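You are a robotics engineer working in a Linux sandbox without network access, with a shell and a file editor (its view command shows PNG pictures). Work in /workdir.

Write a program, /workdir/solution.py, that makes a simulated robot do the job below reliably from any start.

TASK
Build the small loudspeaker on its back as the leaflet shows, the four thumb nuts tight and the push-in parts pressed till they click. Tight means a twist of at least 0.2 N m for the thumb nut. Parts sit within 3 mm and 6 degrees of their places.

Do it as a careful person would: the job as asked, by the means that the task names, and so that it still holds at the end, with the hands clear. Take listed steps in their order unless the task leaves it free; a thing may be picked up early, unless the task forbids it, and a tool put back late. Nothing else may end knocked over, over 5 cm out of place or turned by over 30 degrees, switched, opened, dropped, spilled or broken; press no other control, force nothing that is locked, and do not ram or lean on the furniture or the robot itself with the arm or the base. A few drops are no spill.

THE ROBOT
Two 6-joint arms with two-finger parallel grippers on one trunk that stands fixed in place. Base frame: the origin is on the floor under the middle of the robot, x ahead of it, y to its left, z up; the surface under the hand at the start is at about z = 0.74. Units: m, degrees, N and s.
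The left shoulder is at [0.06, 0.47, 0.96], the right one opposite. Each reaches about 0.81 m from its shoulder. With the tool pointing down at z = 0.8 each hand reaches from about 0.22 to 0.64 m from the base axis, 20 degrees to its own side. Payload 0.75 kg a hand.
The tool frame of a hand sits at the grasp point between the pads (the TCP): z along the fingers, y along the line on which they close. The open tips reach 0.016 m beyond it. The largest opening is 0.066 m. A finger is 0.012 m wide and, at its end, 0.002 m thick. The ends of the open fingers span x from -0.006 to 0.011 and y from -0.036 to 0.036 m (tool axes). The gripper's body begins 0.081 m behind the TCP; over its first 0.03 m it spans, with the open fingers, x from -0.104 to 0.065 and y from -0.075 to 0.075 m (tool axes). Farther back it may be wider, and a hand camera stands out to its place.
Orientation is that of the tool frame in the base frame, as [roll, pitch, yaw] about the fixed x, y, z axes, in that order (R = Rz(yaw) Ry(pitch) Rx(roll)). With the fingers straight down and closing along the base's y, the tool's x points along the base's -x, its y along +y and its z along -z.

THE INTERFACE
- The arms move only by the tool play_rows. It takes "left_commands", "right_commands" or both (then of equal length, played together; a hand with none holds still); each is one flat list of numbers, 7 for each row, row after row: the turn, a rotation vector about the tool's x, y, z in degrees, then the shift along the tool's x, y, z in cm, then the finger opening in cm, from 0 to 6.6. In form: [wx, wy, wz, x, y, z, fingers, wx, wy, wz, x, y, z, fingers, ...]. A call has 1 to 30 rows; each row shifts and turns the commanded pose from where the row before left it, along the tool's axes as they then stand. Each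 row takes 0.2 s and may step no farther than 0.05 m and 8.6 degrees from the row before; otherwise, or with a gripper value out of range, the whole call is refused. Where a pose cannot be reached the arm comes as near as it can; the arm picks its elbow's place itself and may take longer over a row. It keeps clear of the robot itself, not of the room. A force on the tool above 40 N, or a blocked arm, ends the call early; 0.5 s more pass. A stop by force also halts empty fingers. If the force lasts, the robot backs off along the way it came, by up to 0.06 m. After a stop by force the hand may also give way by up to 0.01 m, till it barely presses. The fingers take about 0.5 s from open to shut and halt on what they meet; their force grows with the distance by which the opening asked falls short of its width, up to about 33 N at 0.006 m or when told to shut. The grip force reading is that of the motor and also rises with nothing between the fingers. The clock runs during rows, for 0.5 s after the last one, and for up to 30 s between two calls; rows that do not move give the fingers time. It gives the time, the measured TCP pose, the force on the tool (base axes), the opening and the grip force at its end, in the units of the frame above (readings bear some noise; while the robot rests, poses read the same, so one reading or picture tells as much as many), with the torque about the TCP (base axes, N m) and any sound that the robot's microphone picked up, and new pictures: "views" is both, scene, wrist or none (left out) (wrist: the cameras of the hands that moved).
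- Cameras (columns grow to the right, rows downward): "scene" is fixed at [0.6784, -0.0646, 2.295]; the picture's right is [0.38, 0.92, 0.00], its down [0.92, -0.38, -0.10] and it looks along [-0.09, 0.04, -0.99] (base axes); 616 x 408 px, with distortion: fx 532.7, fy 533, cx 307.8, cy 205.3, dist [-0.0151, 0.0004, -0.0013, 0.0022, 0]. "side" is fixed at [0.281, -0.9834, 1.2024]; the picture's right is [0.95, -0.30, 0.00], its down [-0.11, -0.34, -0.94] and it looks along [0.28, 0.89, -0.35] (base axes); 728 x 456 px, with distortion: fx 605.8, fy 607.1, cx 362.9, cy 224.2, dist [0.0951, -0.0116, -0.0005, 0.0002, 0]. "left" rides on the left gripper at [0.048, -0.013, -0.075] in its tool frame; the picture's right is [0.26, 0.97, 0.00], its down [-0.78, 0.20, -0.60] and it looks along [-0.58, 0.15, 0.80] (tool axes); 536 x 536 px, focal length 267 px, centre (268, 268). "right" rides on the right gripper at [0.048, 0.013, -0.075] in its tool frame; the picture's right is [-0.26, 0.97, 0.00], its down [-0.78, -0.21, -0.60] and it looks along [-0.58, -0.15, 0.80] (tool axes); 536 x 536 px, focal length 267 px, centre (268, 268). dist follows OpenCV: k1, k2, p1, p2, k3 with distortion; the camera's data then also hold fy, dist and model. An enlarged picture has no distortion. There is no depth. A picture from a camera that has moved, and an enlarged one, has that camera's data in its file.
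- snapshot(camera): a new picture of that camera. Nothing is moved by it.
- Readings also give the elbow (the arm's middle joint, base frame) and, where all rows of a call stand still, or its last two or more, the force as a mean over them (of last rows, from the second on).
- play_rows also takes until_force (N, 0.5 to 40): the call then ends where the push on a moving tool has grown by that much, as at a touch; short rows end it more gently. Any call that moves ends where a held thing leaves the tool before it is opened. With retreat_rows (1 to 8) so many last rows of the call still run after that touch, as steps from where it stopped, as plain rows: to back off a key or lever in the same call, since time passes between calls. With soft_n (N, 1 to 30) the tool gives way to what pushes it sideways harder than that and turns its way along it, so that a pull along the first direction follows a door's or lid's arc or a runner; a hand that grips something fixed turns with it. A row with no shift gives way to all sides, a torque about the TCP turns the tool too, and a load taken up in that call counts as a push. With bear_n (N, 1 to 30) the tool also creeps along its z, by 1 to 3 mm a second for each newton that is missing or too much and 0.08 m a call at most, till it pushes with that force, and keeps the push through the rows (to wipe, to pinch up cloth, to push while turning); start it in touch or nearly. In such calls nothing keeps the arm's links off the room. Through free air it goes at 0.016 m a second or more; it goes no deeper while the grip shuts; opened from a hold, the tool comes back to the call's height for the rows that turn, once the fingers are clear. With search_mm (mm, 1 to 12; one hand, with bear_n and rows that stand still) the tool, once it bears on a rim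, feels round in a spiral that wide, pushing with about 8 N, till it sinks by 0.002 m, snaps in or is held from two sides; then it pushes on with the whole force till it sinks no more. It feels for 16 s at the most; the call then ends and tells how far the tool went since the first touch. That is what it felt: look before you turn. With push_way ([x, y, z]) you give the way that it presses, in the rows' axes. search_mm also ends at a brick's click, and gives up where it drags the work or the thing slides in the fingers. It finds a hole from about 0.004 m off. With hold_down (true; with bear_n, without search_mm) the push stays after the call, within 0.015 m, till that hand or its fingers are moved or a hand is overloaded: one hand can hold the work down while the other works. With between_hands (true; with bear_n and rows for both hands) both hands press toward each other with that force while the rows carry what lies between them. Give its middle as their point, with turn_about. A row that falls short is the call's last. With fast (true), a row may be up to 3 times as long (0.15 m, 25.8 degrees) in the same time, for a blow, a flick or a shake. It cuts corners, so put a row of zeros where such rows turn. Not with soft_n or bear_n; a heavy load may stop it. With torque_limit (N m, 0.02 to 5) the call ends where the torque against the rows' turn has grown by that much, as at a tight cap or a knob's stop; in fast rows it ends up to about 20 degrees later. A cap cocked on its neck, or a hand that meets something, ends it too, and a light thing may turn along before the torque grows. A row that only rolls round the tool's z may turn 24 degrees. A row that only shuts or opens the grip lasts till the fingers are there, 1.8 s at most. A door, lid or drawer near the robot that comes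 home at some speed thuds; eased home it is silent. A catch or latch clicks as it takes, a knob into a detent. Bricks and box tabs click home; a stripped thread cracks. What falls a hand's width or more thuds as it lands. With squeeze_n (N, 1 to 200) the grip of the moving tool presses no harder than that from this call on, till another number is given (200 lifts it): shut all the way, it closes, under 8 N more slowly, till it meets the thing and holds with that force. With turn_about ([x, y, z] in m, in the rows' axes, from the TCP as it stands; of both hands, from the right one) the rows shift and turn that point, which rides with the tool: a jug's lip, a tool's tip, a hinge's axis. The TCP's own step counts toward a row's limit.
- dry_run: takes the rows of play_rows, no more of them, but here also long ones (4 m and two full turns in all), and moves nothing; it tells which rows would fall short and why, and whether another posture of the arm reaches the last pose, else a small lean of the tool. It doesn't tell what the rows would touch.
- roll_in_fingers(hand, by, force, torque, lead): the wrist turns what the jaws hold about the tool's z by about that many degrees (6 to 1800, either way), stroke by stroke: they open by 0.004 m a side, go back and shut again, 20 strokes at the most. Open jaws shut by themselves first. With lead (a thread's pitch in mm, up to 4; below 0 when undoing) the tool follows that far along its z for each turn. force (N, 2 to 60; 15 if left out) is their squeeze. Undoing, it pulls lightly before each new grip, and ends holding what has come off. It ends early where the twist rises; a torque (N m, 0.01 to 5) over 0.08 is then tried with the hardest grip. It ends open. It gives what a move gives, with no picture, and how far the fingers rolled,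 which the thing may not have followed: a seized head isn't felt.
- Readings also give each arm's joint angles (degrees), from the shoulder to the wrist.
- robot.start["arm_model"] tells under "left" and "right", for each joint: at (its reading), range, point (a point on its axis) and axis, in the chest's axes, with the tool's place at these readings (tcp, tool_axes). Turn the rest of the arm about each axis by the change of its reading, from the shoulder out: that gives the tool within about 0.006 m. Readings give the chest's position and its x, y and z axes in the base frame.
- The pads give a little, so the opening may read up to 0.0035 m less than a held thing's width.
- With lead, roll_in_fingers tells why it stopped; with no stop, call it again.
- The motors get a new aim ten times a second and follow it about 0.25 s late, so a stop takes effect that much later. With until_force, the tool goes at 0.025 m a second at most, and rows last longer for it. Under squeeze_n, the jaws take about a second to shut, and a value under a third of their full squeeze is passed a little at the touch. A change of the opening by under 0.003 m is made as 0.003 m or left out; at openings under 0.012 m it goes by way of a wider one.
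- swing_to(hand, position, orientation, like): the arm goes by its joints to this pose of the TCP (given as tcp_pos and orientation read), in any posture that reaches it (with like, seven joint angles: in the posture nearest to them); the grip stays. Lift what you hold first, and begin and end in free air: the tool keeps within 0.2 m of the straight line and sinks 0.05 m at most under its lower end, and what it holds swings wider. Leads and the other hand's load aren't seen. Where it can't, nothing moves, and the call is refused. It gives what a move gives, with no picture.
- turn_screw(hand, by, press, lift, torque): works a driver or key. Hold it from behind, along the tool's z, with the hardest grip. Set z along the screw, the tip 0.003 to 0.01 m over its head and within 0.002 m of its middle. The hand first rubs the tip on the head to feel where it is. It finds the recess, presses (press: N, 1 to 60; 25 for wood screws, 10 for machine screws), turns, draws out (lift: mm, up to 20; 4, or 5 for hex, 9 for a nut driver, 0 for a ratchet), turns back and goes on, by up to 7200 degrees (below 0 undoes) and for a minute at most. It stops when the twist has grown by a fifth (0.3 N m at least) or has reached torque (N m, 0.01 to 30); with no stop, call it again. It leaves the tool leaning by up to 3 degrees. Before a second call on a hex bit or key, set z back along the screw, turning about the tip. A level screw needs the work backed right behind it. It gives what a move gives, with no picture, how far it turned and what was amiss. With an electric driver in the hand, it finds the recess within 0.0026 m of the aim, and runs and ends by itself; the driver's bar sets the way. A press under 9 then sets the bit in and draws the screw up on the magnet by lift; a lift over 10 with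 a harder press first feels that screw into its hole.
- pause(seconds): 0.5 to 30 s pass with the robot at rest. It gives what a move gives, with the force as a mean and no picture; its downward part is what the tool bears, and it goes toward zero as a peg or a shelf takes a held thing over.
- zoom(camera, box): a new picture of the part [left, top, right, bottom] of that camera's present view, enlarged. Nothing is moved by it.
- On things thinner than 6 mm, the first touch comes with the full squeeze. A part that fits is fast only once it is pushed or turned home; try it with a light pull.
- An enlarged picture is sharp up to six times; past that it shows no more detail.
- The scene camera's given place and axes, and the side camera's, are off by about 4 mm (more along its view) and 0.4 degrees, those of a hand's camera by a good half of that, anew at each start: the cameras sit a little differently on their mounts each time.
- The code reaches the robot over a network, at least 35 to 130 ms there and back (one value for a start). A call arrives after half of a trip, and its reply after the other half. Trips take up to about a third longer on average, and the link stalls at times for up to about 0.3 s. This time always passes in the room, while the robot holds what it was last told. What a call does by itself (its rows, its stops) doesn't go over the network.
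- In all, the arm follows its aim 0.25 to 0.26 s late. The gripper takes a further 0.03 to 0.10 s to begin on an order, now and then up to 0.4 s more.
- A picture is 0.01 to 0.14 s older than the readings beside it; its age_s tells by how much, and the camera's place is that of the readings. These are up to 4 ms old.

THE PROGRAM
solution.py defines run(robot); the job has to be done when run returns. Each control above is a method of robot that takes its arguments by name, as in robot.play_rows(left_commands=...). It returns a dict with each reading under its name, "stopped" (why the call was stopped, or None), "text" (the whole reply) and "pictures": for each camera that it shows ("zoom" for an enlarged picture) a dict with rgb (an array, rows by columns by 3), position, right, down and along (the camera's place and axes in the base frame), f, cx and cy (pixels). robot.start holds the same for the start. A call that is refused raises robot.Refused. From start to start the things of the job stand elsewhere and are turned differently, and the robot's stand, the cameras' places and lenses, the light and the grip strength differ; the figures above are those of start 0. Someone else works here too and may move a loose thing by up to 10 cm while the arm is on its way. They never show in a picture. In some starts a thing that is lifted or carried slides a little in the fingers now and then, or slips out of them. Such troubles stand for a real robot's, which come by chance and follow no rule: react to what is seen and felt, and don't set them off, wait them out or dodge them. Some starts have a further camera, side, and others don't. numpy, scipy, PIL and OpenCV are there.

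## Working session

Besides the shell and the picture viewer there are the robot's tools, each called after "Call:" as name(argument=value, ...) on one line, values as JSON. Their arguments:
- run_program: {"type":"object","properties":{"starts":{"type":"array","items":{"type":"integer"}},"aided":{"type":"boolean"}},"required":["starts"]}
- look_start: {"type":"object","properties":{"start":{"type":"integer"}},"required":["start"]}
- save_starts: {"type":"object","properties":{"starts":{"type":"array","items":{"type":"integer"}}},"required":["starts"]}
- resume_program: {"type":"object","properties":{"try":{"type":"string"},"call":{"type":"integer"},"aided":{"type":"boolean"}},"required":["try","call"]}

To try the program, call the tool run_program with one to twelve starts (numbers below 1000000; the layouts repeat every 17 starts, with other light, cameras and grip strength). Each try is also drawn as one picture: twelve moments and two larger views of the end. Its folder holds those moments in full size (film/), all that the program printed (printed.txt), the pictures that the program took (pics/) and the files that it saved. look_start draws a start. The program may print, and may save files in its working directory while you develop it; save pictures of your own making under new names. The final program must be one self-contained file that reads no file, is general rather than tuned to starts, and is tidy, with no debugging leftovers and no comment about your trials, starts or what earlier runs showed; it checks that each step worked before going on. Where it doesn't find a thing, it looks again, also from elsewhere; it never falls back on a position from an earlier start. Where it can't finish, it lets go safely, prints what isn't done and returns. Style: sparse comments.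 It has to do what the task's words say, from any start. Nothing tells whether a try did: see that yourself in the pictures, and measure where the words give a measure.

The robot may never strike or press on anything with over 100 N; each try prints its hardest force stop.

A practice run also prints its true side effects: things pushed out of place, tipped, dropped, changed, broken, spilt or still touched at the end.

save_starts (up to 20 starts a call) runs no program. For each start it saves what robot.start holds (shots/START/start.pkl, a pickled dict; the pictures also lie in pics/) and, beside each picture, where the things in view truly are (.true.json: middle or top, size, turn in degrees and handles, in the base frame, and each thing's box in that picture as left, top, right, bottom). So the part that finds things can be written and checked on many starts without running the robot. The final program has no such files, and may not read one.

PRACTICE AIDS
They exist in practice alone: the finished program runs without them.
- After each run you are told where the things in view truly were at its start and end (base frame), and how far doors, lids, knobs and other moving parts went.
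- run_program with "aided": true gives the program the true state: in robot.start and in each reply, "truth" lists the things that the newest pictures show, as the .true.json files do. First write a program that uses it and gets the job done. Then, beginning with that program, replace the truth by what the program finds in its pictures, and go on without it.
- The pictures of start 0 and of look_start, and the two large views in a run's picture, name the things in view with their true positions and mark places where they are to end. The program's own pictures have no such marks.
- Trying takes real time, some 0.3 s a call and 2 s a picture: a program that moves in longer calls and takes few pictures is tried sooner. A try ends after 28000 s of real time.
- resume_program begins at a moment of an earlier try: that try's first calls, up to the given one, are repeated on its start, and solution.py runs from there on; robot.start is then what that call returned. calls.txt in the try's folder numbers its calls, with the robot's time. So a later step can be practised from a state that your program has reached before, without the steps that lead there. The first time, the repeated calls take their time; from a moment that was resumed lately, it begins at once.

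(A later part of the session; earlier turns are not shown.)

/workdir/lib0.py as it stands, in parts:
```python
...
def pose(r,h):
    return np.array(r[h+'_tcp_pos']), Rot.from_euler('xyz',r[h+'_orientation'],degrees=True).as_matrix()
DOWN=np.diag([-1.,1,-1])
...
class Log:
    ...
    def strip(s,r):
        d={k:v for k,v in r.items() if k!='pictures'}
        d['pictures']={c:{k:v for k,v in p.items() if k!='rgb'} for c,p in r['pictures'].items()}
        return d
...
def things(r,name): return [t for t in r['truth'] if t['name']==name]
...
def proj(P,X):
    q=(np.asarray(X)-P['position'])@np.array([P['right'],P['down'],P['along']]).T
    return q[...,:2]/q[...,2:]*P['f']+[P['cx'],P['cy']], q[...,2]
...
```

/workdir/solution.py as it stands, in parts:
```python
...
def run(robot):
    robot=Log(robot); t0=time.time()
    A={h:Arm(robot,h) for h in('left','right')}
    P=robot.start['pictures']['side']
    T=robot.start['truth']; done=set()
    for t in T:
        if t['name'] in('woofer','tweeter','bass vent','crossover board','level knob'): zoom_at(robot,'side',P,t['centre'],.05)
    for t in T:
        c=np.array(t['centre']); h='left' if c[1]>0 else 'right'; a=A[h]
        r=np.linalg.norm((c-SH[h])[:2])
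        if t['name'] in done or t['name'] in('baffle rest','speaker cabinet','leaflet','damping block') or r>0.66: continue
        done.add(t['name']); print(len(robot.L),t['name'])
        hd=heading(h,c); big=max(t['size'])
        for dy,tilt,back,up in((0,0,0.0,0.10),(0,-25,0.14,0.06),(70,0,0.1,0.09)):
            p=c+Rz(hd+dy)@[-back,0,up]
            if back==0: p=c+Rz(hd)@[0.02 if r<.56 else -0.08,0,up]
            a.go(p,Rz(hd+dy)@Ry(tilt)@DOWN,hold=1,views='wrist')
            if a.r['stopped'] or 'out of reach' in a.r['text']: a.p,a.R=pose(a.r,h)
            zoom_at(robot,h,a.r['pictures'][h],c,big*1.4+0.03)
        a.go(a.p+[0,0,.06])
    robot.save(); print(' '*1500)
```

View /tmp/m.png

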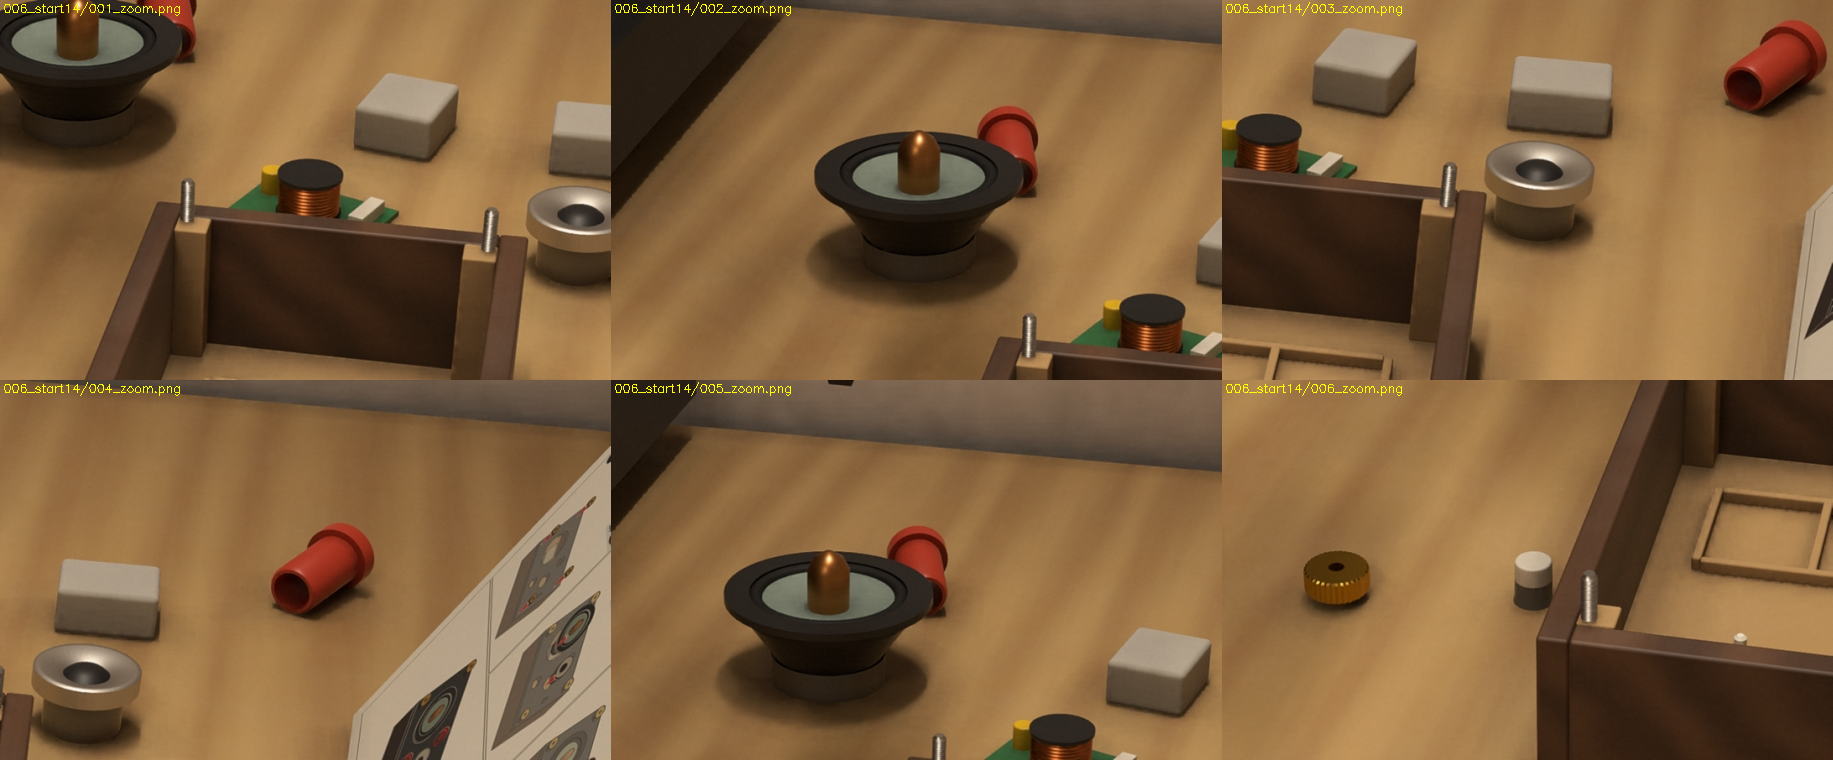

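View /tmp/m2.png

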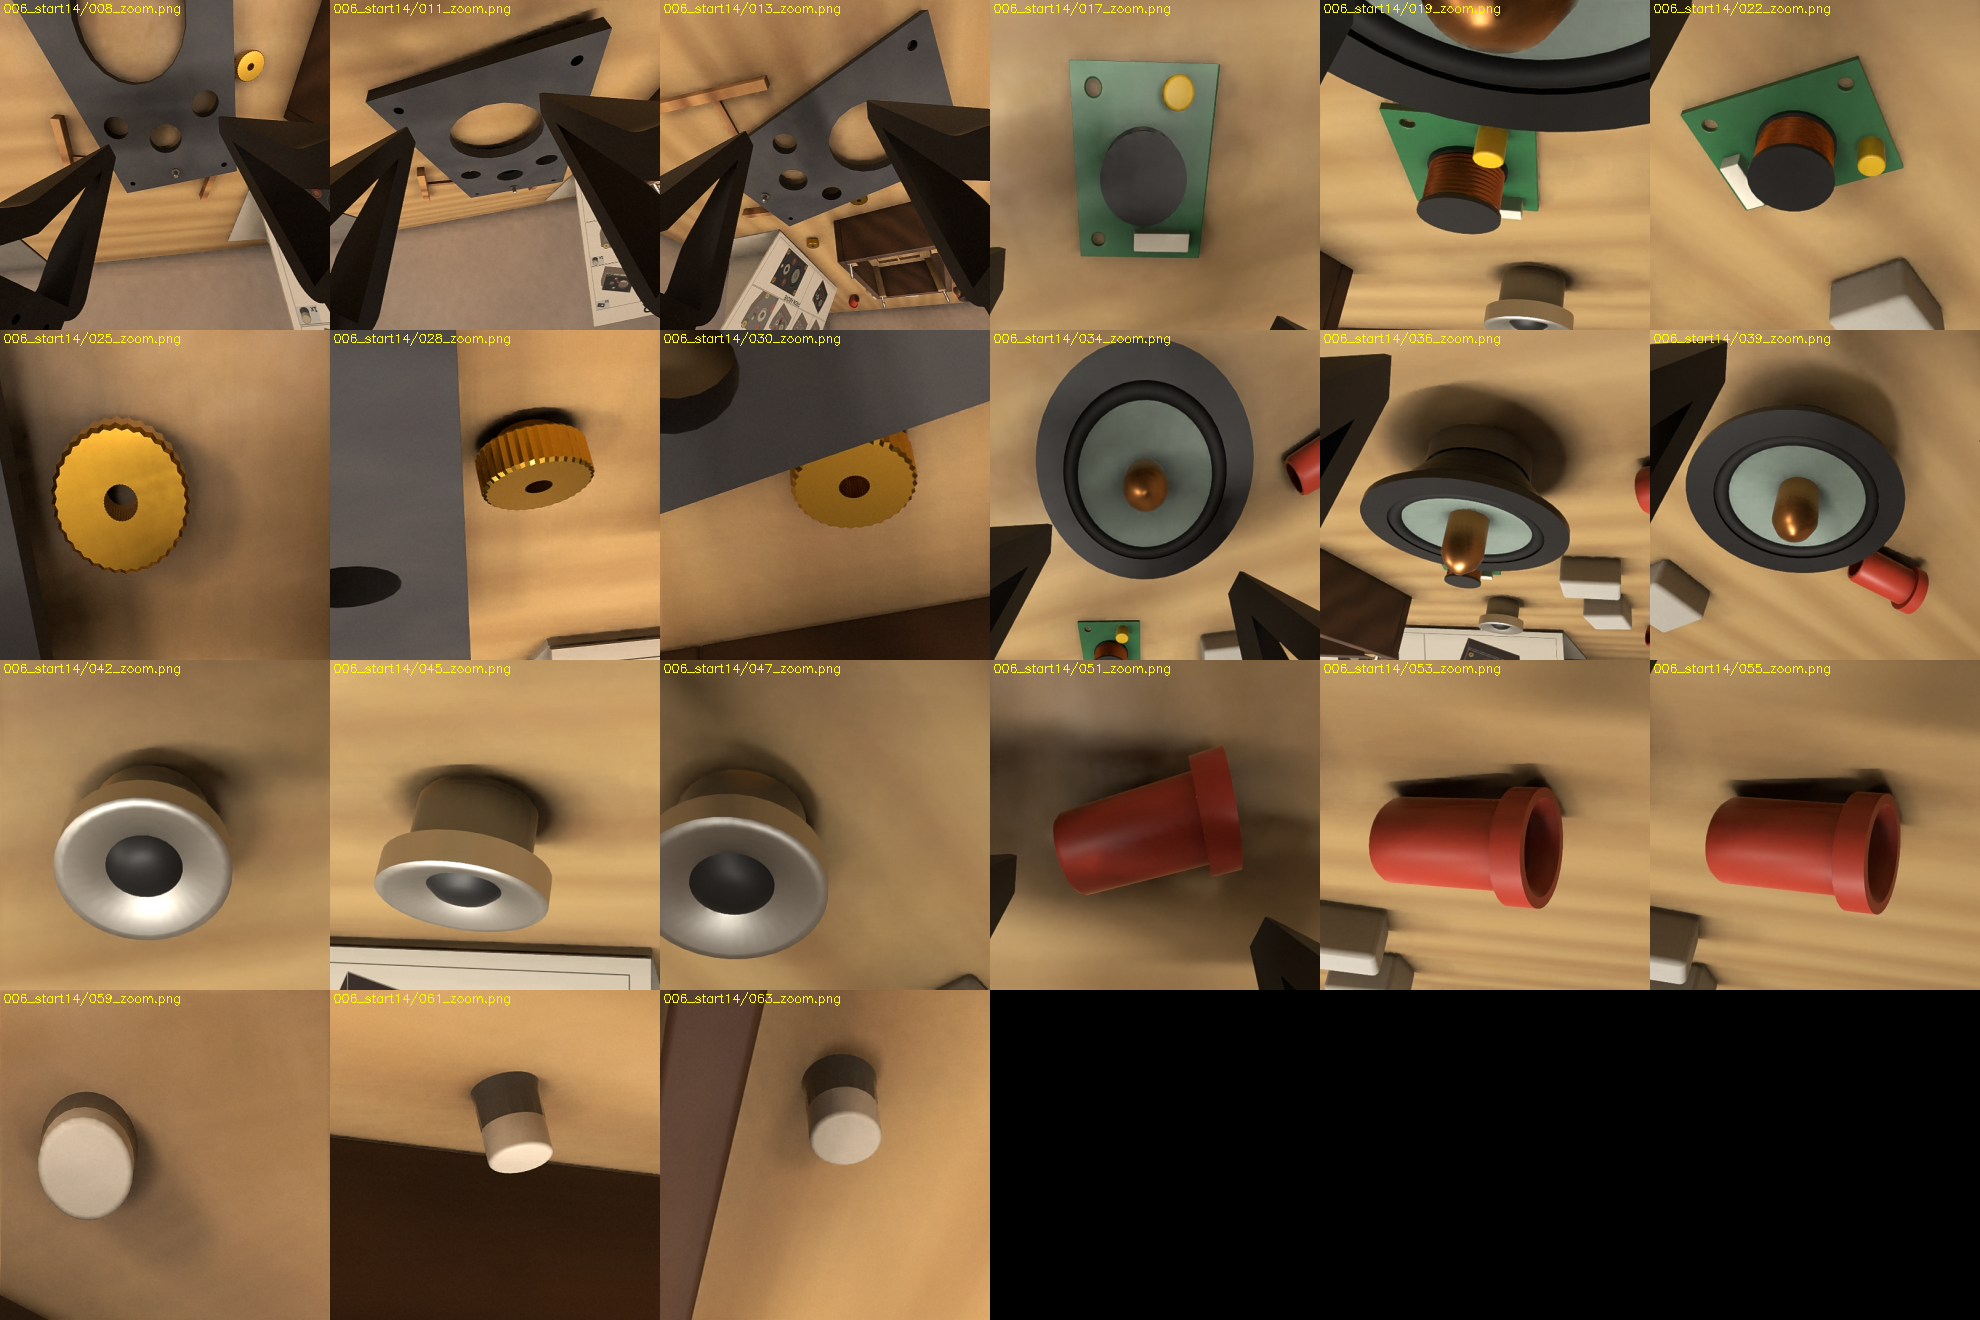

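```bash
mkdir -p /workdir/src; cd /workdir; cat > src/a_geom.py <<'EOF'
"""Builds the small loudspeaker: board, damping blocks, baffle, thumb nuts, drivers, vents, knob."""
import itertools

import cv2
import numpy as np
from scipy.spatial import ConvexHull
from scipy.spatial.transform import Rotation

MM = 0.001
DEG = np.pi / 180
TABLE = 0.74
EX, EY, EZ = np.eye(3)
DOWN = np.diag([-1.0, 1.0, -1.0])
HANDS = ("left", "right")


class Trouble(Exception):
    """A step did not work out."""


# ---------------------------------------------------------------- geometry

def norm(v):
    return float(np.linalg.norm(v))


def unit(v):
    return v / (np.linalg.norm(v, axis=-1, keepdims=True) + 1e-12)


def wrap(a, period=2 * np.pi):
    return (a + period / 2) % period - period / 2


def turn(v):
    return cv2.Rodrigues(np.asarray(v, float))[0]


def turn_of(R):
    return Rotation.from_matrix(R).as_rotvec()


def pose(p=(0, 0, 0), R=np.eye(3)):
    T = np.eye(4)
    T[:3, :3], T[:3, 3] = R, p
    return T


def flat_pose(x, y, z, yaw=0.0):
    return pose((x, y, z), turn(EZ * yaw))


def inv(T):
    return pose(-T[:3, :3].T @ T[:3, 3], T[:3, :3].T)


def apply(T, X):
    return np.asarray(X) @ T[:3, :3].T + T[:3, 3]


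def nudged(T, x):
    """T shifted by x[:3] and turned about its own origin by x[3:], both along the outer axes."""
    return pose(T[:3, 3] + x[:3], turn(x[3:]) @ T[:3, :3])


def shifted(T, d):
    return pose(T[:3, 3] + d, T[:3, :3])


def offset(T, base):
    return np.r_[T[:3, 3] - base[:3, 3], turn_of(T[:3, :3] @ base[:3, :3].T)]


def bearing(v):
    return float(np.arctan2(v[1], v[0]))


def level(angle):
    return np.array([np.cos(angle), np.sin(angle), 0.0])


def angle_between(a, b):
    return float(np.arccos(np.clip(unit(a) @ unit(b), -1, 1)))


def turn_onto(a, b):
    return turn(unit(np.cross(a, b)) * angle_between(a, b))


def skew(v):
    return np.array([[0, -v[2], v[1]], [v[2], 0, -v[0]], [-v[1], v[0], 0]])


def spread(*sigmas):
    """Covariance of a pose from three sigmas in mm and three in degrees."""
    return np.diag(np.square(np.array(sigmas) * [MM, MM, MM, DEG, DEG, DEG]))

EOF
cat > src/b_shape.py <<'EOF'

# ---------------------------------------------------------------- shapes

class Shape:
    """Boxes (with holes along z) and bodies turned about z, given in mm."""

    def __init__(self):
        self.boxes, self.holes, self.cones, self.lines, self.rings = [], [], [], [], []

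    def box(self, centre, size, z, colour, holes=()):
        lo = np.r_[np.subtract(centre, np.divide(size, 2)), z[0]] * MM
        hi = np.r_[np.add(centre, np.divide(size, 2)), z[1]] * MM
        self.boxes.append(np.r_[lo, hi, colour])
        for a, b in itertools.combinations(itertools.product((0, 1), repeat=3), 2):
            if np.abs(np.subtract(a, b)).sum() == 1:
                self.lines.append(np.r_[np.where(a, hi, lo), np.where(b, hi, lo)])
        for x, y, r in holes:
            self.holes.append((len(self.boxes) - 1, x * MM, y * MM, r * MM))
            self.rings += [np.array([x, y, h, r]) * MM for h in z]
        return self

    def lathe(self, centre, *profile):
        """profile: (radius, height, colour of the stretch that follows), from the foot up and inward."""
        for (r0, z0, colour), (r1, z1, _) in zip(profile, profile[1:]):
            z1 = z1 + 0.02 * (z0 == z1)
            self.cones.append(np.r_[np.array([*centre, r0, z0, r1, z1]) * MM, colour])
        self.rings += [np.array([*centre, z, r]) * MM for r, z, _ in profile if r > 0]
        return self

    def cast(self, eye, rays):
        """Depth, colour and normal of the first surface along each ray."""
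        n = np.arange(len(rays))
        depth, colour, normal = np.full(len(n), np.inf), np.zeros((len(n), 3)), np.zeros((len(n), 3))
        rays = np.where(np.abs(rays) < 1e-9, 1e-9, rays)
        if self.boxes:
            B = np.array(self.boxes)
            a, b = (B[:, :3] - eye) / rays[:, None], (B[:, 3:6] - eye) / rays[:, None]
            near = np.minimum(a, b)
            enter, leave, face = near.max(2), np.maximum(a, b).min(2), near.argmax(2)
            for k, x, y, r in self.holes:
                o, d = eye[:2] - (x, y), rays[:, :2]
                qa, qb = (d * d).sum(1), d @ o
                root = np.sqrt(np.maximum(qb * qb - qa * (o @ o - r * r), 0))
                inside = ((-qb - root) / qa < enter[:, k]) & (enter[:, k] < (-qb + root) / qa)
                enter[inside, k], face[inside, k] = ((-qb + root) / qa)[inside], 0
            enter[(enter > leave) | (enter < 0)] = np.inf
            k = enter.argmin(1)
            depth, colour, normal = enter[n, k], B[k, 6:], -np.eye(3)[face[n, k]] * np.sign(rays)
        if self.cones:
            C = np.array(self.cones)
            slope = (C[:, 4] - C[:, 2]) / (C[:, 5] - C[:, 3])
            o, r, dr = eye[:2] - C[:, :2], C[:, 2] + slope * (eye[2] - C[:, 3]), rays[:, 2:] * slope
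            qa, qb = (rays[:, :2] ** 2).sum(1)[:, None] - dr * dr, rays[:, :2] @ o.T - r * dr
            disc = qb * qb - qa * ((o * o).sum(1) - r * r)
            t = (np.array([-1, 1])[:, None, None] * np.sqrt(np.abs(disc)) - qb) / qa
            along = (eye[2] + t * rays[:, 2:] - C[:, 3]) / (C[:, 5] - C[:, 3])
            t = np.where((disc > 0) & (along >= 0) & (along <= 1) & (t > 0), t, np.inf).min(0)
            k = t.argmin(1)
            hit = t[n, k] < depth
            k, t = k[hit], t[n, k][hit]
            out = unit(np.c_[unit(o[k] + t[:, None] * rays[hit, :2]), -slope[k]])
            depth[hit], colour[hit] = t, C[k, 6:]
            normal[hit] = -out * np.sign((out * rays[hit]).sum(1))[:, None]
        return depth, colour, normal

    def outline(self, eye, pitch):
        """Points and tangents on all edges and silhouettes; pitch(points) gives their spacing."""
        lines = list(self.lines)
        for x, y, r0, z0, r1, z1, *_ in self.cones:
            to = eye[:2] - (x, y)
            cos = (r0 + (r1 - r0) / (z1 - z0) * (eye[2] - z0)) / (norm(to) + 1e-9)
            for side in (-1, 1) if abs(cos) < 1 else ():
                d = level(bearing(to) + side * np.arccos(cos))
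                lines.append(np.r_[(x, y, z0) + r0 * d, (x, y, z1) + r1 * d])
        points, tangents = [], []
        for line in lines:
            a, b = line[:3], line[3:]
            n = int(norm(b - a) / pitch((a + b) / 2))
            points.append(a + (np.arange(n)[:, None] + 0.5) / max(n, 1) * (b - a))
            tangents.append(np.tile(unit(b - a), (n, 1)))
        for ring in self.rings:
            a = np.linspace(0, 2 * np.pi, max(8, int(2 * np.pi * ring[3] / pitch(ring[:3]))), endpoint=False)
            points.append(ring[:3] + ring[3] * np.c_[np.cos(a), np.sin(a), 0 * a])
            tangents.append(np.c_[-np.sin(a), np.cos(a), 0 * a])
        return np.vstack(points), np.vstack(tangents)


class Hull:
    """A convex body that only hides things."""

    def __init__(self, points):
        self.points = np.asarray(points, float)
        self.planes = np.unique(ConvexHull(self.points).equations.round(7), axis=0)

    def cast(self, eye, rays):
        speed = rays @ self.planes[:, :3].T
        t = -(self.planes[:, :3] @ eye + self.planes[:, 3]) / np.where(np.abs(speed) < 1e-9, 1e-9, speed)
        enter, leave = np.where(speed < 0, t, -np.inf).max(1), np.where(speed < 0, np.inf, t).min(1)
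        return np.where((enter < leave) & (enter > 0), enter, np.inf), np.tile(DARK, (len(rays), 1)), 0 * rays

EOF
cat > dev_models.py <<'EOF'
WOOD, PLY, WALNUT, SLATE = (185, 140, 85), (175, 132, 80), (85, 58, 48), (72, 70, 75)
STEEL, BRASS, COPPER, RED = (215, 210, 200), (205, 145, 25), (150, 70, 25), (185, 52, 38)
GREEN, YELLOW, WHITE, FOAM = (55, 110, 62), (220, 170, 45), (225, 208, 185), (165, 150, 132)
BLACK, DARK, CONE, ALLOY = (55, 51, 49), (22, 20, 17), (138, 143, 124), (190, 182, 170)
CORNERS = list(itertools.product((-1, 1), repeat=2))
PAR=dict(
cabinet=dict(t=10,H=70,fl=8,cb=18,cbh=69,sx=113,sy=63,sr=3,tx=-55,tl=52,tw=43,tr=3,th=5,px=75,pdx=28,pdy=19,pr=4.5,ph=7,pinr=2.2,pinh=7),
baffle=dict(t=10,sx=113,sy=63,sr=3.7,wx=-50,wr=44,tx=55,tr=18,vx=30,vy=50,vr=14.5,kx=105,kr=3,nr=5.5,nh=2),
board=dict(w=52,t=2,hx=28,hy=-19,hr=3,cr=15,cz=23,br=2,wr=14,capx=-26,capy=16,capr=5,caph=12,rx=29,ry=10,rl=7,rw=22,rh=7),
block=dict(l=50,w=41,h=24),
nut=dict(r=13.3,b=3,br=10,hr=3),
woofer=dict(mr=29,mh=14,br=42,fz=38,ft=5,cr=34,cz=43,sr=41,pr=11,pz=60,pr2=7,pz2=68),
tweeter=dict(br=17.5,fz=21,ir=23,dr=11,dz=26),
vent=dict(r=14,fz=42,ir=12,ir2=14),
knob=dict(r0=8.5,z0=9,r1=8,r2=7.8),
)
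class D(dict): __getattr__=dict.__getitem__
def make(kind,p=None):
    p=D(p or PAR[kind]); s=Shape()
    if kind=='cabinet':
        s.box((0,0),(260-2*p.t,160-2*p.t),(0,p.fl),PLY)
        for k in(-1,1):
            s.box((0,k*(80-p.t/2)),(260,p.t),(0,p.H),WALNUT).box((k*(130-p.t/2),0),(p.t,160-2*p.t),(0,p.H),WALNUT)
            s.box((p.tx+k*(p.tl+p.tr)/2,0),(p.tr,2*p.tw+3*p.tr),(p.fl,p.fl+p.th),PLY)
        for k in(-1,0,1): s.box((p.tx,k*(p.tw+p.tr)),(p.tl,p.tr),(p.fl,p.fl+p.th),PLY)
        for i,j in CORNERS:
            s.box((i*(130-p.t-p.cb/2),j*(80-p.t-p.cb/2)),(p.cb,p.cb),(p.fl,p.cbh),PLY)
            s.lathe((i*p.sx,j*p.sy),(p.sr,p.cbh,STEEL),(p.sr,90,STEEL),(0,91,None))
            c=(p.px+i*p.pdx,j*p.pdy)
            s.lathe(c,(p.pr,p.fl,WHITE),(p.pr,p.fl+p.ph,WHITE),(0,p.fl+p.ph,None))
            if j<0: s.lathe(c,(p.pinr,p.fl+p.ph,WHITE),(p.pinr,p.fl+p.ph+p.pinh,WHITE),(0,p.fl+p.ph+p.pinh,None))
    if kind=='baffle':
        s.box((0,0),(260,160),(0,p.t),SLATE,[(i*p.sx,j*p.sy,p.sr) for i,j in CORNERS]+[(p.wx,0,p.wr),(p.tx,0,p.tr),(p.vx,p.vy,p.vr),(p.vx,-p.vy,p.vr)])
        s.lathe((p.kx,0),(p.nr,p.t,STEEL),(p.nr,p.t+p.nh,STEEL),(p.kr,p.t+p.nh,STEEL),(p.kr,24,STEEL),(0,24,None))
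    if kind=='board':
        s.box((0,0),(72,p.w),(0,p.t),GREEN,[(p.hx,p.hy,p.hr),(-p.hx,p.hy,p.hr)])
        s.lathe((0,0),(p.cr,p.t,BLACK),(p.cr,p.t+p.br,BLACK),(p.wr,p.t+p.br,COPPER),(p.wr,p.cz,BLACK),(p.cr,p.cz,BLACK),(p.cr,25,BLACK),(0,25,None))
        s.lathe((p.capx,p.capy),(p.capr,p.t,YELLOW),(p.capr,p.t+p.caph,YELLOW),(0,p.t+p.caph,None))
        s.box((p.rx,p.ry),(p.rl,p.rw),(p.t,p.t+p.rh),WHITE)
    if kind=='block': s.box((0,0),(p.l,p.w),(0,p.h),FOAM)
    if kind=='nut': s.lathe((0,0),(p.br,0,BLACK),(p.br,p.b,BLACK),(p.r,p.b,BRASS),(p.r,14,BRASS),(p.hr,14,BLACK),(p.hr,0,None))
    if kind=='woofer': s.lathe((0,0),(p.mr,0,BLACK),(p.mr,p.mh,BLACK),(p.br,p.fz,BLACK),(54,p.fz,BLACK),(54,p.fz+p.ft,BLACK),(p.sr,p.fz+p.ft,DARK),(p.cr,p.cz,CONE),(p.pr,p.cz,COPPER),(p.pr,p.pz,COPPER),(p.pr2,p.pz2,COPPER),(0,71,None))
    if kind=='tweeter': s.lathe((0,0),(p.br,0,(150,120,80)),(p.br,p.fz,BLACK),(25,p.fz,(200,160,110)),(25,32,ALLOY),(p.dr,p.dz,BLACK),(0,p.dz+2,None))
    if kind=='vent': s.lathe((0,0),(p.ir,0,RED),(p.r,0,RED),(p.r,p.fz,RED),(17,p.fz,RED),(17,51,RED),(p.ir2,51,(90,20,12)),(p.ir,0,None))
    if kind=='knob': s.lathe((0,0),(p.r0,0,(95,78,60)),(p.r1,p.z0,WHITE),(p.r2,19,WHITE),(0,19,None))
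    return s
EOF
cat > src/d_view.py <<'EOF'

# ---------------------------------------------------------------- seeing

class View:
    """A picture with the pose of its camera (x right, y down, z along)."""

    def __init__(self, picture, camera=None):
        self.rgb = picture["rgb"].astype(np.float32)
        self.f, self.centre = float(picture["f"]), np.array([picture["cx"], picture["cy"]]) - 0.5
        self.size = np.array(self.rgb.shape[1::-1])
        self.camera = camera_pose(picture) if camera is None else camera
        self.fingers = []

    def project(self, X):
        q = (np.asarray(X) - self.camera[:3, 3]) @ self.camera[:3, :3]
        return q[..., :2] / np.maximum(q[..., 2:], 1e-3) * self.f + self.centre, q[..., 2]

    def rays(self, uv):
        return np.c_[(uv - self.centre) / self.f, np.ones(len(uv))] @ self.camera[:3, :3].T

    def on_plane(self, uv, z):
        rays = self.rays(np.reshape(uv, (-1, 2)))
        return self.camera[:3, 3] + rays * (z - self.camera[2, 3]) / np.minimum(rays[:, 2:], -1e-3)

    def inside(self, uv, margin=3):
        return ((uv > margin) & (uv < self.size - 1 - margin)).all(-1)

    def render(self, uv, bodies):
        """Depth, expected colour and index of the body (-1: none) seen at these pixels."""
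        rays = self.rays(uv)
        depth, colour, owner = np.full(len(uv), np.inf), np.tile(np.float64(WOOD), (len(uv), 1)), np.full(len(uv), -1)
        for k, (shape, T) in enumerate(bodies):
            d, c, n = shape.cast(apply(inv(T), self.camera[:3, 3]), rays @ T[:3, :3])
            hit = d < depth
            depth[hit], owner[hit] = d[hit], k
            colour[hit] = c[hit] * (0.6 + 0.4 * np.clip(n[hit] @ T[2, :3], 0, 1))[:, None]
        return depth, colour, owner

    def edges(self, shape, T, others=(), pitch=4.0):
        """The visible edges of a shape: points in its frame, normals in the picture, expected colour steps."""
        eye = apply(inv(T), self.camera[:3, 3])
        P, tangent = shape.outline(eye, lambda p: pitch * norm(p - eye) / self.f)
        uv, z = self.project(apply(T, P))
        along = self.project(apply(T, P + 1e-4 * tangent))[0] - uv
        keep = self.inside(uv) & (z > 0.02) & (np.linalg.norm(along, axis=1) * z / self.f > 2e-5)
        P, uv, z, normal = P[keep], uv[keep], z[keep], unit(along[keep])[:, ::-1] * (1, -1)
        probes = np.vstack([uv + k * normal for k in (-0.15, 0.15, -1.2, 1.2)])
        depth, colour, owner = (a.reshape(4, len(P), *a.shape[1:])
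                                for a in self.render(probes, [(shape, T), *others, *self.fingers]))
        slack = np.maximum(1.5 * MM, 2.5 * z / self.f)
        close, far = colour[1] - colour[0], colour[3] - colour[2]
        strength = np.linalg.norm(far, axis=1) / np.linalg.norm(colour[2] + colour[3], axis=1) * 2
        keep = ((depth[:2].min(0) > z - slack) & (owner[:2] == 0).any(0) & (strength > 0.15)
                & ((owner[2:] <= 0) | (depth[2:] > z - slack)).all(0) & ((close * far).sum(1) > 0.3 * (far * far).sum(1)))
        return P[keep], normal[keep], unit(far[keep])

    def response(self, uv, normal, step, reach, blur):
        """How well the picture matches the expected colour steps, along each normal."""
        s = np.arange(-reach - 1.0, reach + 1.1, 0.5)
        image = cv2.GaussianBlur(self.rgb, (0, 0), blur)
        profile = 0
        for side in (-1.2, 0, 1.2):
            at = (uv + side * normal[:, ::-1] * (1, -1))[:, None] + s[:, None] * normal[:, None]
            profile = profile + cv2.remap(image, at.astype(np.float32), None, cv2.INTER_LINEAR,
                                          borderMode=cv2.BORDER_REPLICATE) / 3
        change = profile[:, 4:] - profile[:, :-4]
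        size = np.linalg.norm(change, axis=2)
        agree = np.einsum("nsc,nc->ns", change, step) / (size + 1e-6)
        mean = unit(profile[:, 4:] + profile[:, :-4])
        hue = np.linalg.norm(change - mean * (change * mean).sum(2, keepdims=True), axis=2)
        return s[2:-2], size * np.clip(agree + 0.1, 0, 1) + hue, np.linalg.norm(profile[:, 2:-2], axis=2)

    def candidates(self, uv, normal, step, reach, blur):
        """For each edge point the few best places along its normal, and how distinct they are (0 to 1)."""
        s, score, bright = self.response(uv, normal, step, reach, blur)
        a, b, c = score[:, :-2], score[:, 1:-1], score[:, 2:]
        peak = np.where((b >= a) & (b > c), b / (bright[:, 1:-1] * 0.06 + 6) * max(1, blur), 0)
        rows, best = np.arange(len(uv))[:, None], np.argsort(-peak, axis=1)[:, :4]
        fine = 0.25 * (a - c) / np.minimum(a - 2 * b + c, -1e-6)
        peak = peak[rows, best]
        return (s[1:-1] + np.clip(fine, -0.25, 0.25))[rows, best], np.clip(peak - 0.45, 0, None) / (peak + 0.3)

    def jacobian(self, X, origin, normal):
        """Change of the edges' places along their normals with a nudge of the body."""
        q = (X - self.camera[:3, 3]) @ self.camera[:3, :3]
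        g = (np.c_[normal, -(normal * q[:, :2]).sum(1) / q[:, 2]] * self.f / q[:, 2:]) @ self.camera[:3, :3].T
        return np.c_[g, np.cross(X - origin, g)]

    def coarse(self, shape, T, others, reach):
        """Slides a shape across the picture, by up to reach pixels, to where its edges match best."""
        P, normal, step = self.edges(shape, T, others)
        if len(P) < 8:
            return T, 0.0
        pick = np.linspace(0, len(P) - 1, min(len(P), 150)).astype(int)
        (uv, z), normal, step = self.project(apply(T, P[pick])), normal[pick], step[pick]
        grid = float(np.clip(np.ptp(uv, axis=0).max() / 45, 1, 4))
        image = cv2.GaussianBlur(self.rgb, (0, 0), 0.8 * grid)
        scale = (np.linalg.norm(image, axis=2, keepdims=True) * 0.06 + 6) / grid * 4
        gx, gy = (cv2.Sobel(image, -1, dx, 1 - dx) / scale for dx in (1, 0))
        s = np.arange(-(reach // grid), reach // grid + 1) * grid
        shifts = np.stack(np.meshgrid(s, s), -1).reshape(-1, 2)
        shifts = shifts[np.linalg.norm(shifts, axis=1) <= reach]
        at = (uv[None] + shifts[:, None]).astype(np.float32)
        ax, ay = ((cv2.remap(g, at, None, cv2.INTER_LINEAR) * step).sum(2) for g in (gx, gy))
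        across = ax * normal[:, 0] + ay * normal[:, 1]
        score = (np.clip(across, 0, None) ** 3 / (np.hypot(ax, ay) ** 3 + 0.8 * np.hypot(ax, ay) ** 2 + 0.05)).mean(1)
        k = np.argmax(score * (1 - 0.15 * (shifts ** 2).sum(1) / reach ** 2))
        return shifted(T, self.camera[:3, :2] @ shifts[k] * np.median(z) / self.f), float(score[k])

    def fit(self, shape, prior, cov, others=(), start=None, reach=8):
        """Fits a shape's edges to the picture, given a prior pose and its covariance."""
        T = prior if start is None else start
        firm = np.linalg.inv(cov)
        for reach in [r for r in (16, 8, 4) if r <= reach] + [2.5, 2]:
            P, normal, step = self.edges(shape, T, others)
            if len(P) < 8:
                return Fit(prior, np.zeros((6, 6)), 0.0, 0)
            seen = self.project(apply(T, P))[0]
            places, distinct = self.candidates(seen, normal, step, int(reach + 1), max(0.7, reach / 8))
            for width in np.geomspace(reach * 0.7, max(reach * 0.25, 0.7), 5):
                X = apply(T, P)
                miss = places - ((self.project(X)[0] - seen) * normal).sum(1)[:, None]
                vote = distinct / (1 + (miss / width) ** 2) ** 2
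                rows, k = np.arange(len(P)), vote.argmax(1)
                miss, J = miss[rows, k], self.jacobian(X, T[:3, 3], normal)
                weight = vote[rows, k] / (width ** 2 + len(P) / 150)
                info = (J.T * weight) @ J
                T = nudged(T, np.linalg.solve(info + firm, J.T @ (weight * miss) - firm @ offset(T, prior)))
        good = np.clip(2.5 * distinct, 0, 1) * (np.abs(places - (places[rows, k] - miss)[:, None]) < 1.2)
        return Fit(T, info, float(good.max(1).mean()), len(P))


class Fit:
    def __init__(self, T, info, quality, count):
        self.pose, self.info, self.quality, self.count = T, info, quality, count


def camera_pose(picture):
    axes = np.array([picture["right"], picture["down"], picture["along"]], float).T
    return pose(picture["position"], Rotation.from_matrix(axes).as_matrix())

EOF
cat > dev.py <<'EOF'
import pickle,json,glob,os,sys,time
for f in ['src/a_geom.py','src/b_shape.py','dev_models.py','src/d_view.py']: exec(open('/workdir/'+f).read())
np.set_printoptions(precision=2, suppress=True, linewidth=200)
KIND={'speaker cabinet':'cabinet','damping block':'block','speaker baffle':'baffle','crossover board':'board','thumb nut':'nut','woofer':'woofer','tweeter':'tweeter','bass vent':'vent','level knob':'knob'}
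def loadpic(f):
    p=json.load(open(f[:-3]+'json')); p['rgb']=cv2.imread(f)[:,:,::-1].copy(); return p
def truepose(t):
    k=KIND[t['name']]; c=np.array(t['centre'])
    if k=='vent' and t['tilt']>45:
        R=turn(EZ*t['yaw']*DEG)@turn(EY*t['tilt']*DEG); return pose(c-R[:,2]*.0255,R)
    return flat_pose(c[0],c[1],c[2]-t['size'][2]/2 if k=='baffle' else t['foot_top_z'][0],t['yaw']*DEG)
def finger_hulls(gap):
    out=[]
    for s in(-1,1):
        pts=[(x,s*(gap*500+y),z) for z,xs,ys in((17,(-5,10),(-1,3)),(-42,(-27,31),(2,29)),(-80,(-22,26),(3,29))) for x in xs for y in ys]
        out.append(Hull(np.array(pts)*MM))
    return out
def draw(v,items,scale=1,crop=None):
    im=cv2.resize(v.rgb.astype(np.uint8)[:,:,::-1],None,fx=scale,fy=scale,interpolation=cv2.INTER_CUBIC).copy()
    U=[]
    for shape,T,others in items:
        P,n,st=v.edges(shape,T,others)
        if len(P)==0: continue
        uv=v.project(apply(T,P))[0]; pl,di=v.candidates(uv,n,st,3,.7); ok=((np.abs(pl)<1.2)*di).max(1)>.2
        U.append((uv+.5)*scale)
        for u,o in zip((uv+.5)*scale-.5,ok): cv2.circle(im,tuple(int(x) for x in u*16),14,(0,255,0) if o else (255,0,255),-1,cv2.LINE_AA,4)
    if crop and U:
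        U=np.vstack(U); c=(U.min(0)+U.max(0))/2; w=np.ptp(U,axis=0).max()*.6+10
        s=crop/2/w; im=cv2.warpAffine(im,np.array([[s,0,crop/2-s*c[0]],[0,s,crop/2-s*c[1]]]),(crop,crop),flags=cv2.INTER_AREA)
    return im
def sheet(ims,cols,out='/tmp/m.png'):
    h=max(i.shape[0] for i in ims); w=max(i.shape[1] for i in ims)
    M=np.zeros(((len(ims)+cols-1)//cols*h,cols*w,3),np.uint8)
    for k,i in enumerate(ims): r,c=divmod(k,cols); M[r*h:r*h+i.shape[0],c*w:c*w+i.shape[1]]=i
    cv2.imwrite(out,M)
def tcp(r,h): return pose(r[h+'_tcp_pos'],Rotation.from_euler('xyz',r[h+'_orientation'],degrees=True).as_matrix())
def run_views(d):
    """yield (index, camera name, picture, last reading)"""
    L=pickle.load(open(d+'/log.pkl','rb')); fs=sorted(glob.glob(d+'/pics/*.png')); last=L[0][2]
    J={f:json.load(open(f[:-3]+'json')) for f in fs}
    for i,(n,kw,r) in enumerate(L):
        if 'left_tcp_pos' in r: last=r
        for c,p in r['pictures'].items():
            for f in fs:
                if f.endswith(c+'.png') and np.allclose(J[f]['position'],p['position']) and J[f]['cx']==p['cx'] and J[f]['age_s']==p['age_s']:
                    yield i,kw.get('camera',c),f,last,L[0][2]; break
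EOF
cat > t1.py <<'EOF'
exec(open('dev.py').read())
cab=make('cabinet'); ims=[]; out=[]
for d in['runs/004_start13','runs/004_start1','runs/004_start3']:
  for i,c,f,r,st in run_views(d):
    if c not in HANDS or i==0: continue
    v=View(loadpic(f)); H=tcp(r,c); v.fingers=[(h,H) for h in finger_hulls(r[c+'_finger_gap'])]
    T0=truepose([t for t in st['truth'] if t['name']=='speaker cabinet'][0])
    t0=time.time(); best=None
    for dy in(-4,0,4):
        T,sc=v.coarse(cab,nudged(T0,[0,0,0,0,0,dy*DEG]),[],36)
        if best is None or sc>best[1]: best=T,sc
    F=v.fit(cab,T0,spread(15,15,15,4,4,4),start=best[0],reach=16)
    out.append((d,f,c,r,T0,F.pose,F.quality))
    if len(ims)<6: ims.append(draw(v,[(cab,F.pose,[])],1.2)); print(f,round(best[1],2),round(F.quality,2),F.count,offset(F.pose,T0)/[MM,MM,MM,DEG,DEG,DEG],round(time.time()-t0,2))
print(np.array([o[-1] for o in out]))
pickle.dump(out,open('/tmp/cabfits.pkl','wb'))
sheet(ims,3)
EOF
python3 t1.py
```

```text
runs/004_start13/pics/005_left.png 0.52 0.59 582 [-14.12  -0.34   3.44  -2.76   4.55  -0.05] 0.45
runs/004_start13/pics/006_left.png 0.47 0.52 652 [-18.64   1.35  -1.95  -1.77   5.31   0.98] 0.4
runs/004_start13/pics/009_left.png 0.53 0.59 370 [-15.06   8.47  -0.85  -0.63   2.96   0.99] 0.37
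runs/004_start13/pics/011_left.png 0.47 0.51 849 [-13.59   5.75  -4.36  -1.85   4.27   0.96] 0.47
runs/004_start13/pics/012_left.png 0.54 0.66 719 [-9.64 -8.85 14.9  -2.78  2.82  0.15] 0.44
runs/004_start13/pics/013_left.png 0.5 0.57 744 [-10.15   2.55   5.52  -1.09   3.93   1.43] 0.46
[0.59 0.52 0.59 0.51 0.66 0.57 0.72 0.71 0.5  0.7  0.66 0.73 0.47 0.63 0.65 0.49 0.46 0.54 0.61 0.55 0.61 0.52 0.59 0.71 0.68 0.73 0.6  0.64 0.56 0.54 0.51 0.59 0.61 0.6  0.54 0.64 0.71 0.64 0.62
 0.67 0.53 0.57 0.59 0.74 0.52 0.51 0.6  0.51 0.61 0.69 0.57 0.69 0.71 0.64 0.7  0.66 0.67 0.54 0.63 0.65 0.53 0.74 0.52 0.46 0.67 0.57 0.57 0.63 0.63 0.78 0.65 0.67 0.62 0.61 0.58 0.63 0.71 0.74
 0.51 0.56 0.63 0.72 0.57 0.44 0.5  0.6  0.49 0.51]
```

View /tmp/m.png

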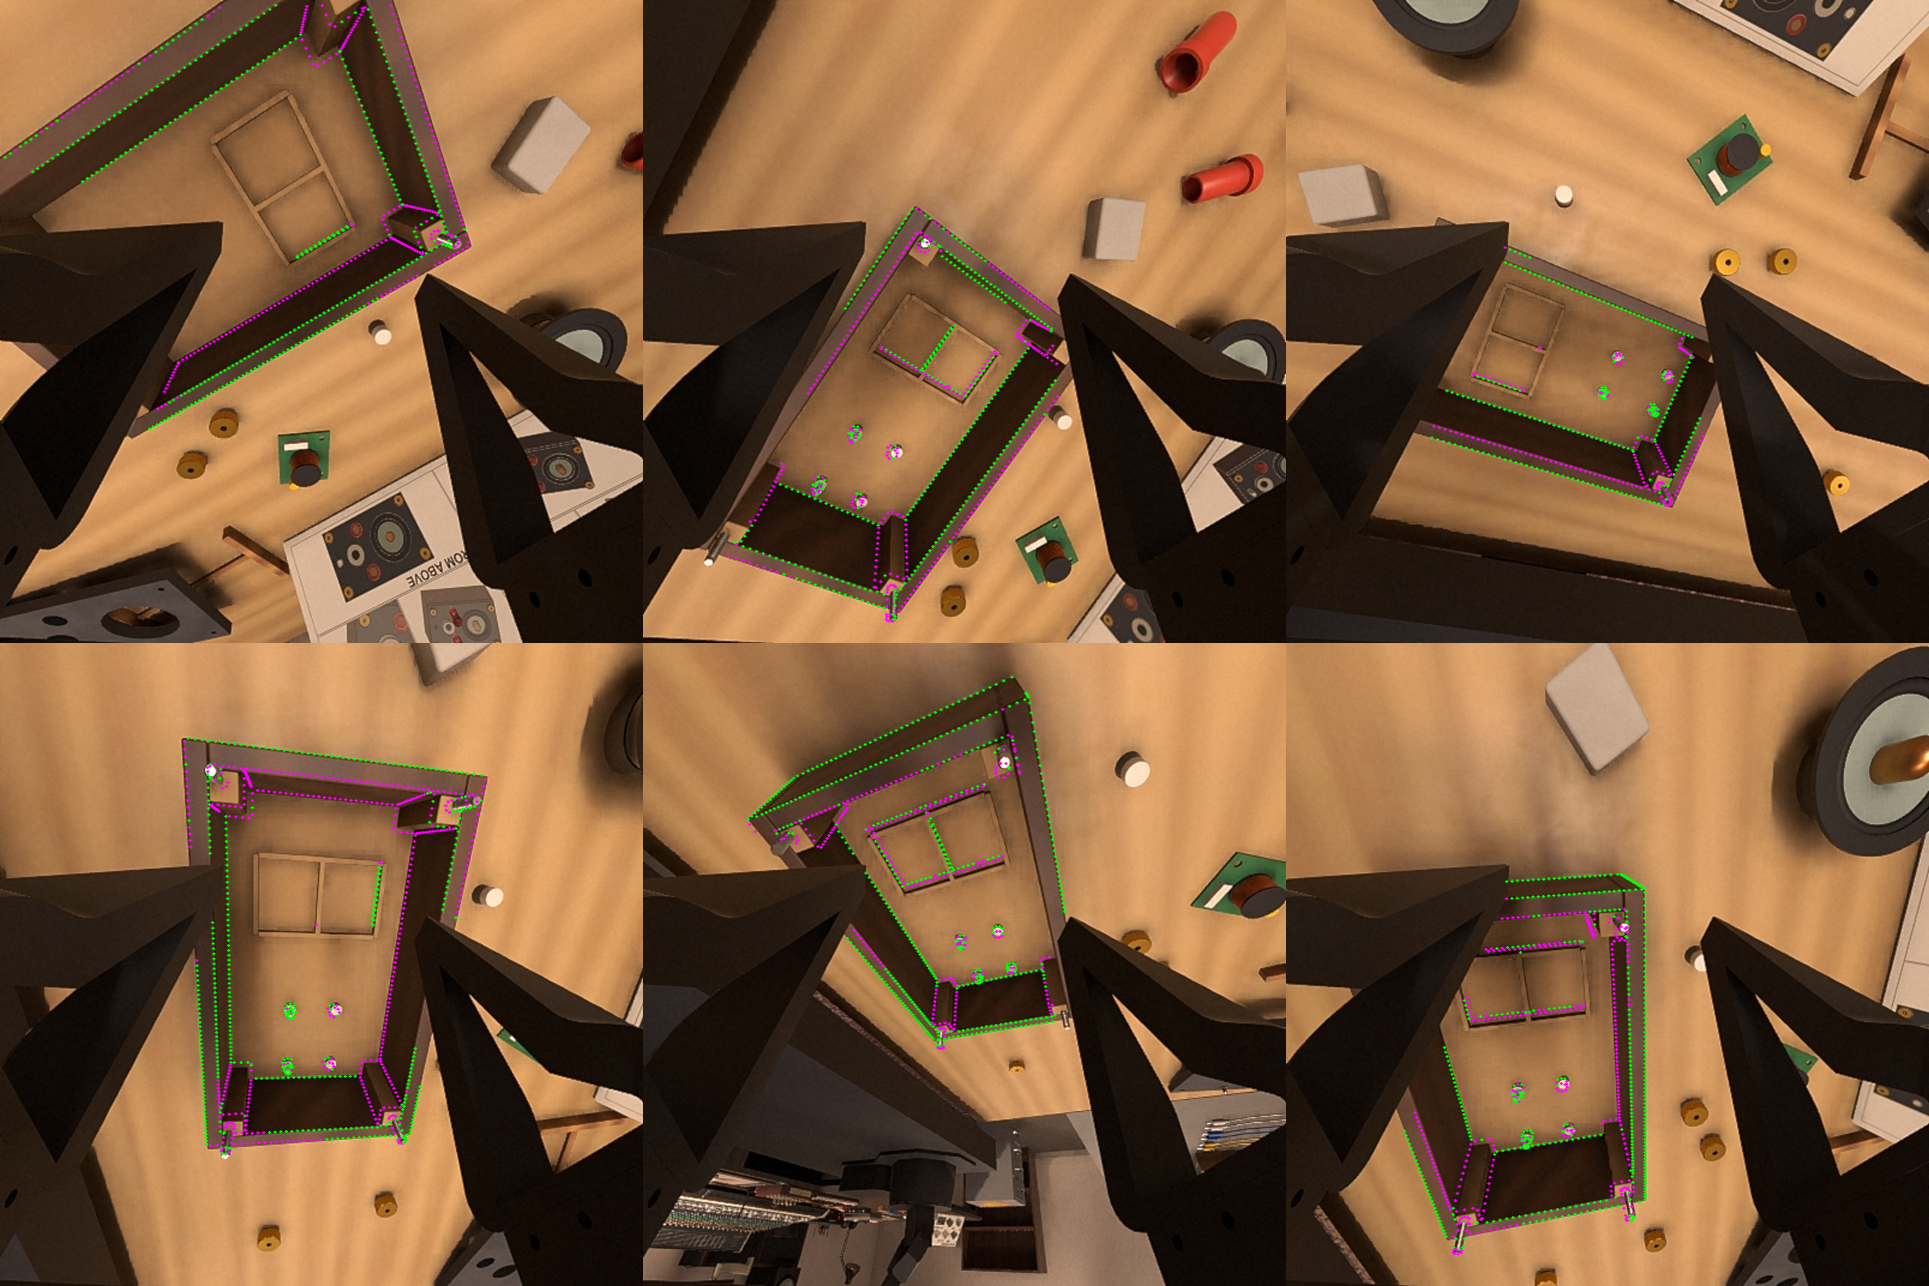

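```bash
cd /workdir; cat >> dev.py <<'EOF'
from scipy.spatial import cKDTree
def bundle(kind,views,poses,cov,iters=(5,5,4,3,2,2),fixed=(),priors=None):
    par=dict(PAR[kind]); keys=[k for k in par if k not in fixed]; par0=dict(par); priors=priors or list(poses)
    for reach in iters:
        s=make(kind,par); S=[make(kind,{**par,k:par[k]+1e-3}) for k in keys]
        Hs=np.eye(len(keys))*.05; gs=np.array([par0[k]-par[k] for k in keys])*.05; Q=[]
        for i,v in enumerate(views):
            F=v.fit(s,priors[i],cov,start=poses[i],reach=4); T=poses[i]=F.pose; Q.append(F.quality)
            P,n,st=v.edges(s,T)
            if len(P)<8: continue
            X=apply(T,P); pl,di=v.candidates(v.project(X)[0],n,st,int(reach*v.zoom+1),.7*v.zoom**.5)
            vote=di/(1+(pl/(reach*.5*v.zoom))**2)**2; k=vote.argmax(1); rows=np.arange(len(P)); miss=pl[rows,k]; w=vote[rows,k]
            J=v.jacobian(X,T[:3,3],n); eye=apply(inv(T),v.camera[:3,3]); pit=lambda p:4.0*norm(p-eye)/v.f
            idx=cKDTree(s.outline(eye,pit)[0]).query(P)[1]; N0=len(s.outline(eye,pit)[0])
            K=[]
            for s2 in S:
                O=s2.outline(eye,pit)[0]; dP=(O[idx] if len(O)==N0 else O[cKDTree(O).query(P)[1]])-P
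                dP[np.linalg.norm(dP,axis=1)>5e-6]=0
                K.append(((dP/1e-3)@T[:3,:3].T*J[:,:3]).sum(1))
            K=np.array(K).T; A=(J.T*w)@J+np.linalg.inv(cov); B=(J.T*w)@K; Ai=np.linalg.inv(A)
            Hs+=(K.T*w)@K-B.T@Ai@B; gs+=K.T@(w*miss)-B.T@Ai@(J.T@(w*miss))
        d=np.linalg.solve(Hs,gs)
        for k,x in zip(keys,d): par[k]+=np.clip(x,-2,2)
    print(kind,'q',round(np.mean(Q),2),', '.join(f'{k}={par[k]:.2f}' for k in par))
    return par
View.zoom=1
EOF
cat > t2.py <<'EOF'
exec(open('dev.py').read())
out=pickle.load(open('/tmp/cabfits.pkl','rb'))[::2]
V=[];Ps=[]
for d,f,c,r,T0,T,q in out:
    v=View(loadpic(f)); H=tcp(r,c); v.fingers=[(h,H) for h in finger_hulls(r[c+'_finger_gap'])]; V.append(v); Ps.append(T)
PAR['cabinet'].update(cb=16,cbh=69.5)
par=bundle('cabinet',V,Ps,spread(15,15,15,4,4,4),iters=(4,4,3,3,2,2,1.5,1.5))
s=make('cabinet',par)
sheet([draw(V[k],[(s,Ps[k],[])],1.7) for k in(3,4)],2)
EOF
time python3 t2.py
```

```text
cabinet q 0.88 t=11.38, H=71.82, fl=10.35, cb=14.00, cbh=71.61, sx=113.97, sy=64.21, sr=2.08, tx=-53.17, tl=47.67, tw=44.02, tr=3.73, th=5.48, px=72.19, pdx=28.05, pdy=19.60, pr=4.57, ph=6.80, pinr=2.18, pinh=7.40
real	1m39.018s
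user	1m27.207s
sys	0m11.663s
```

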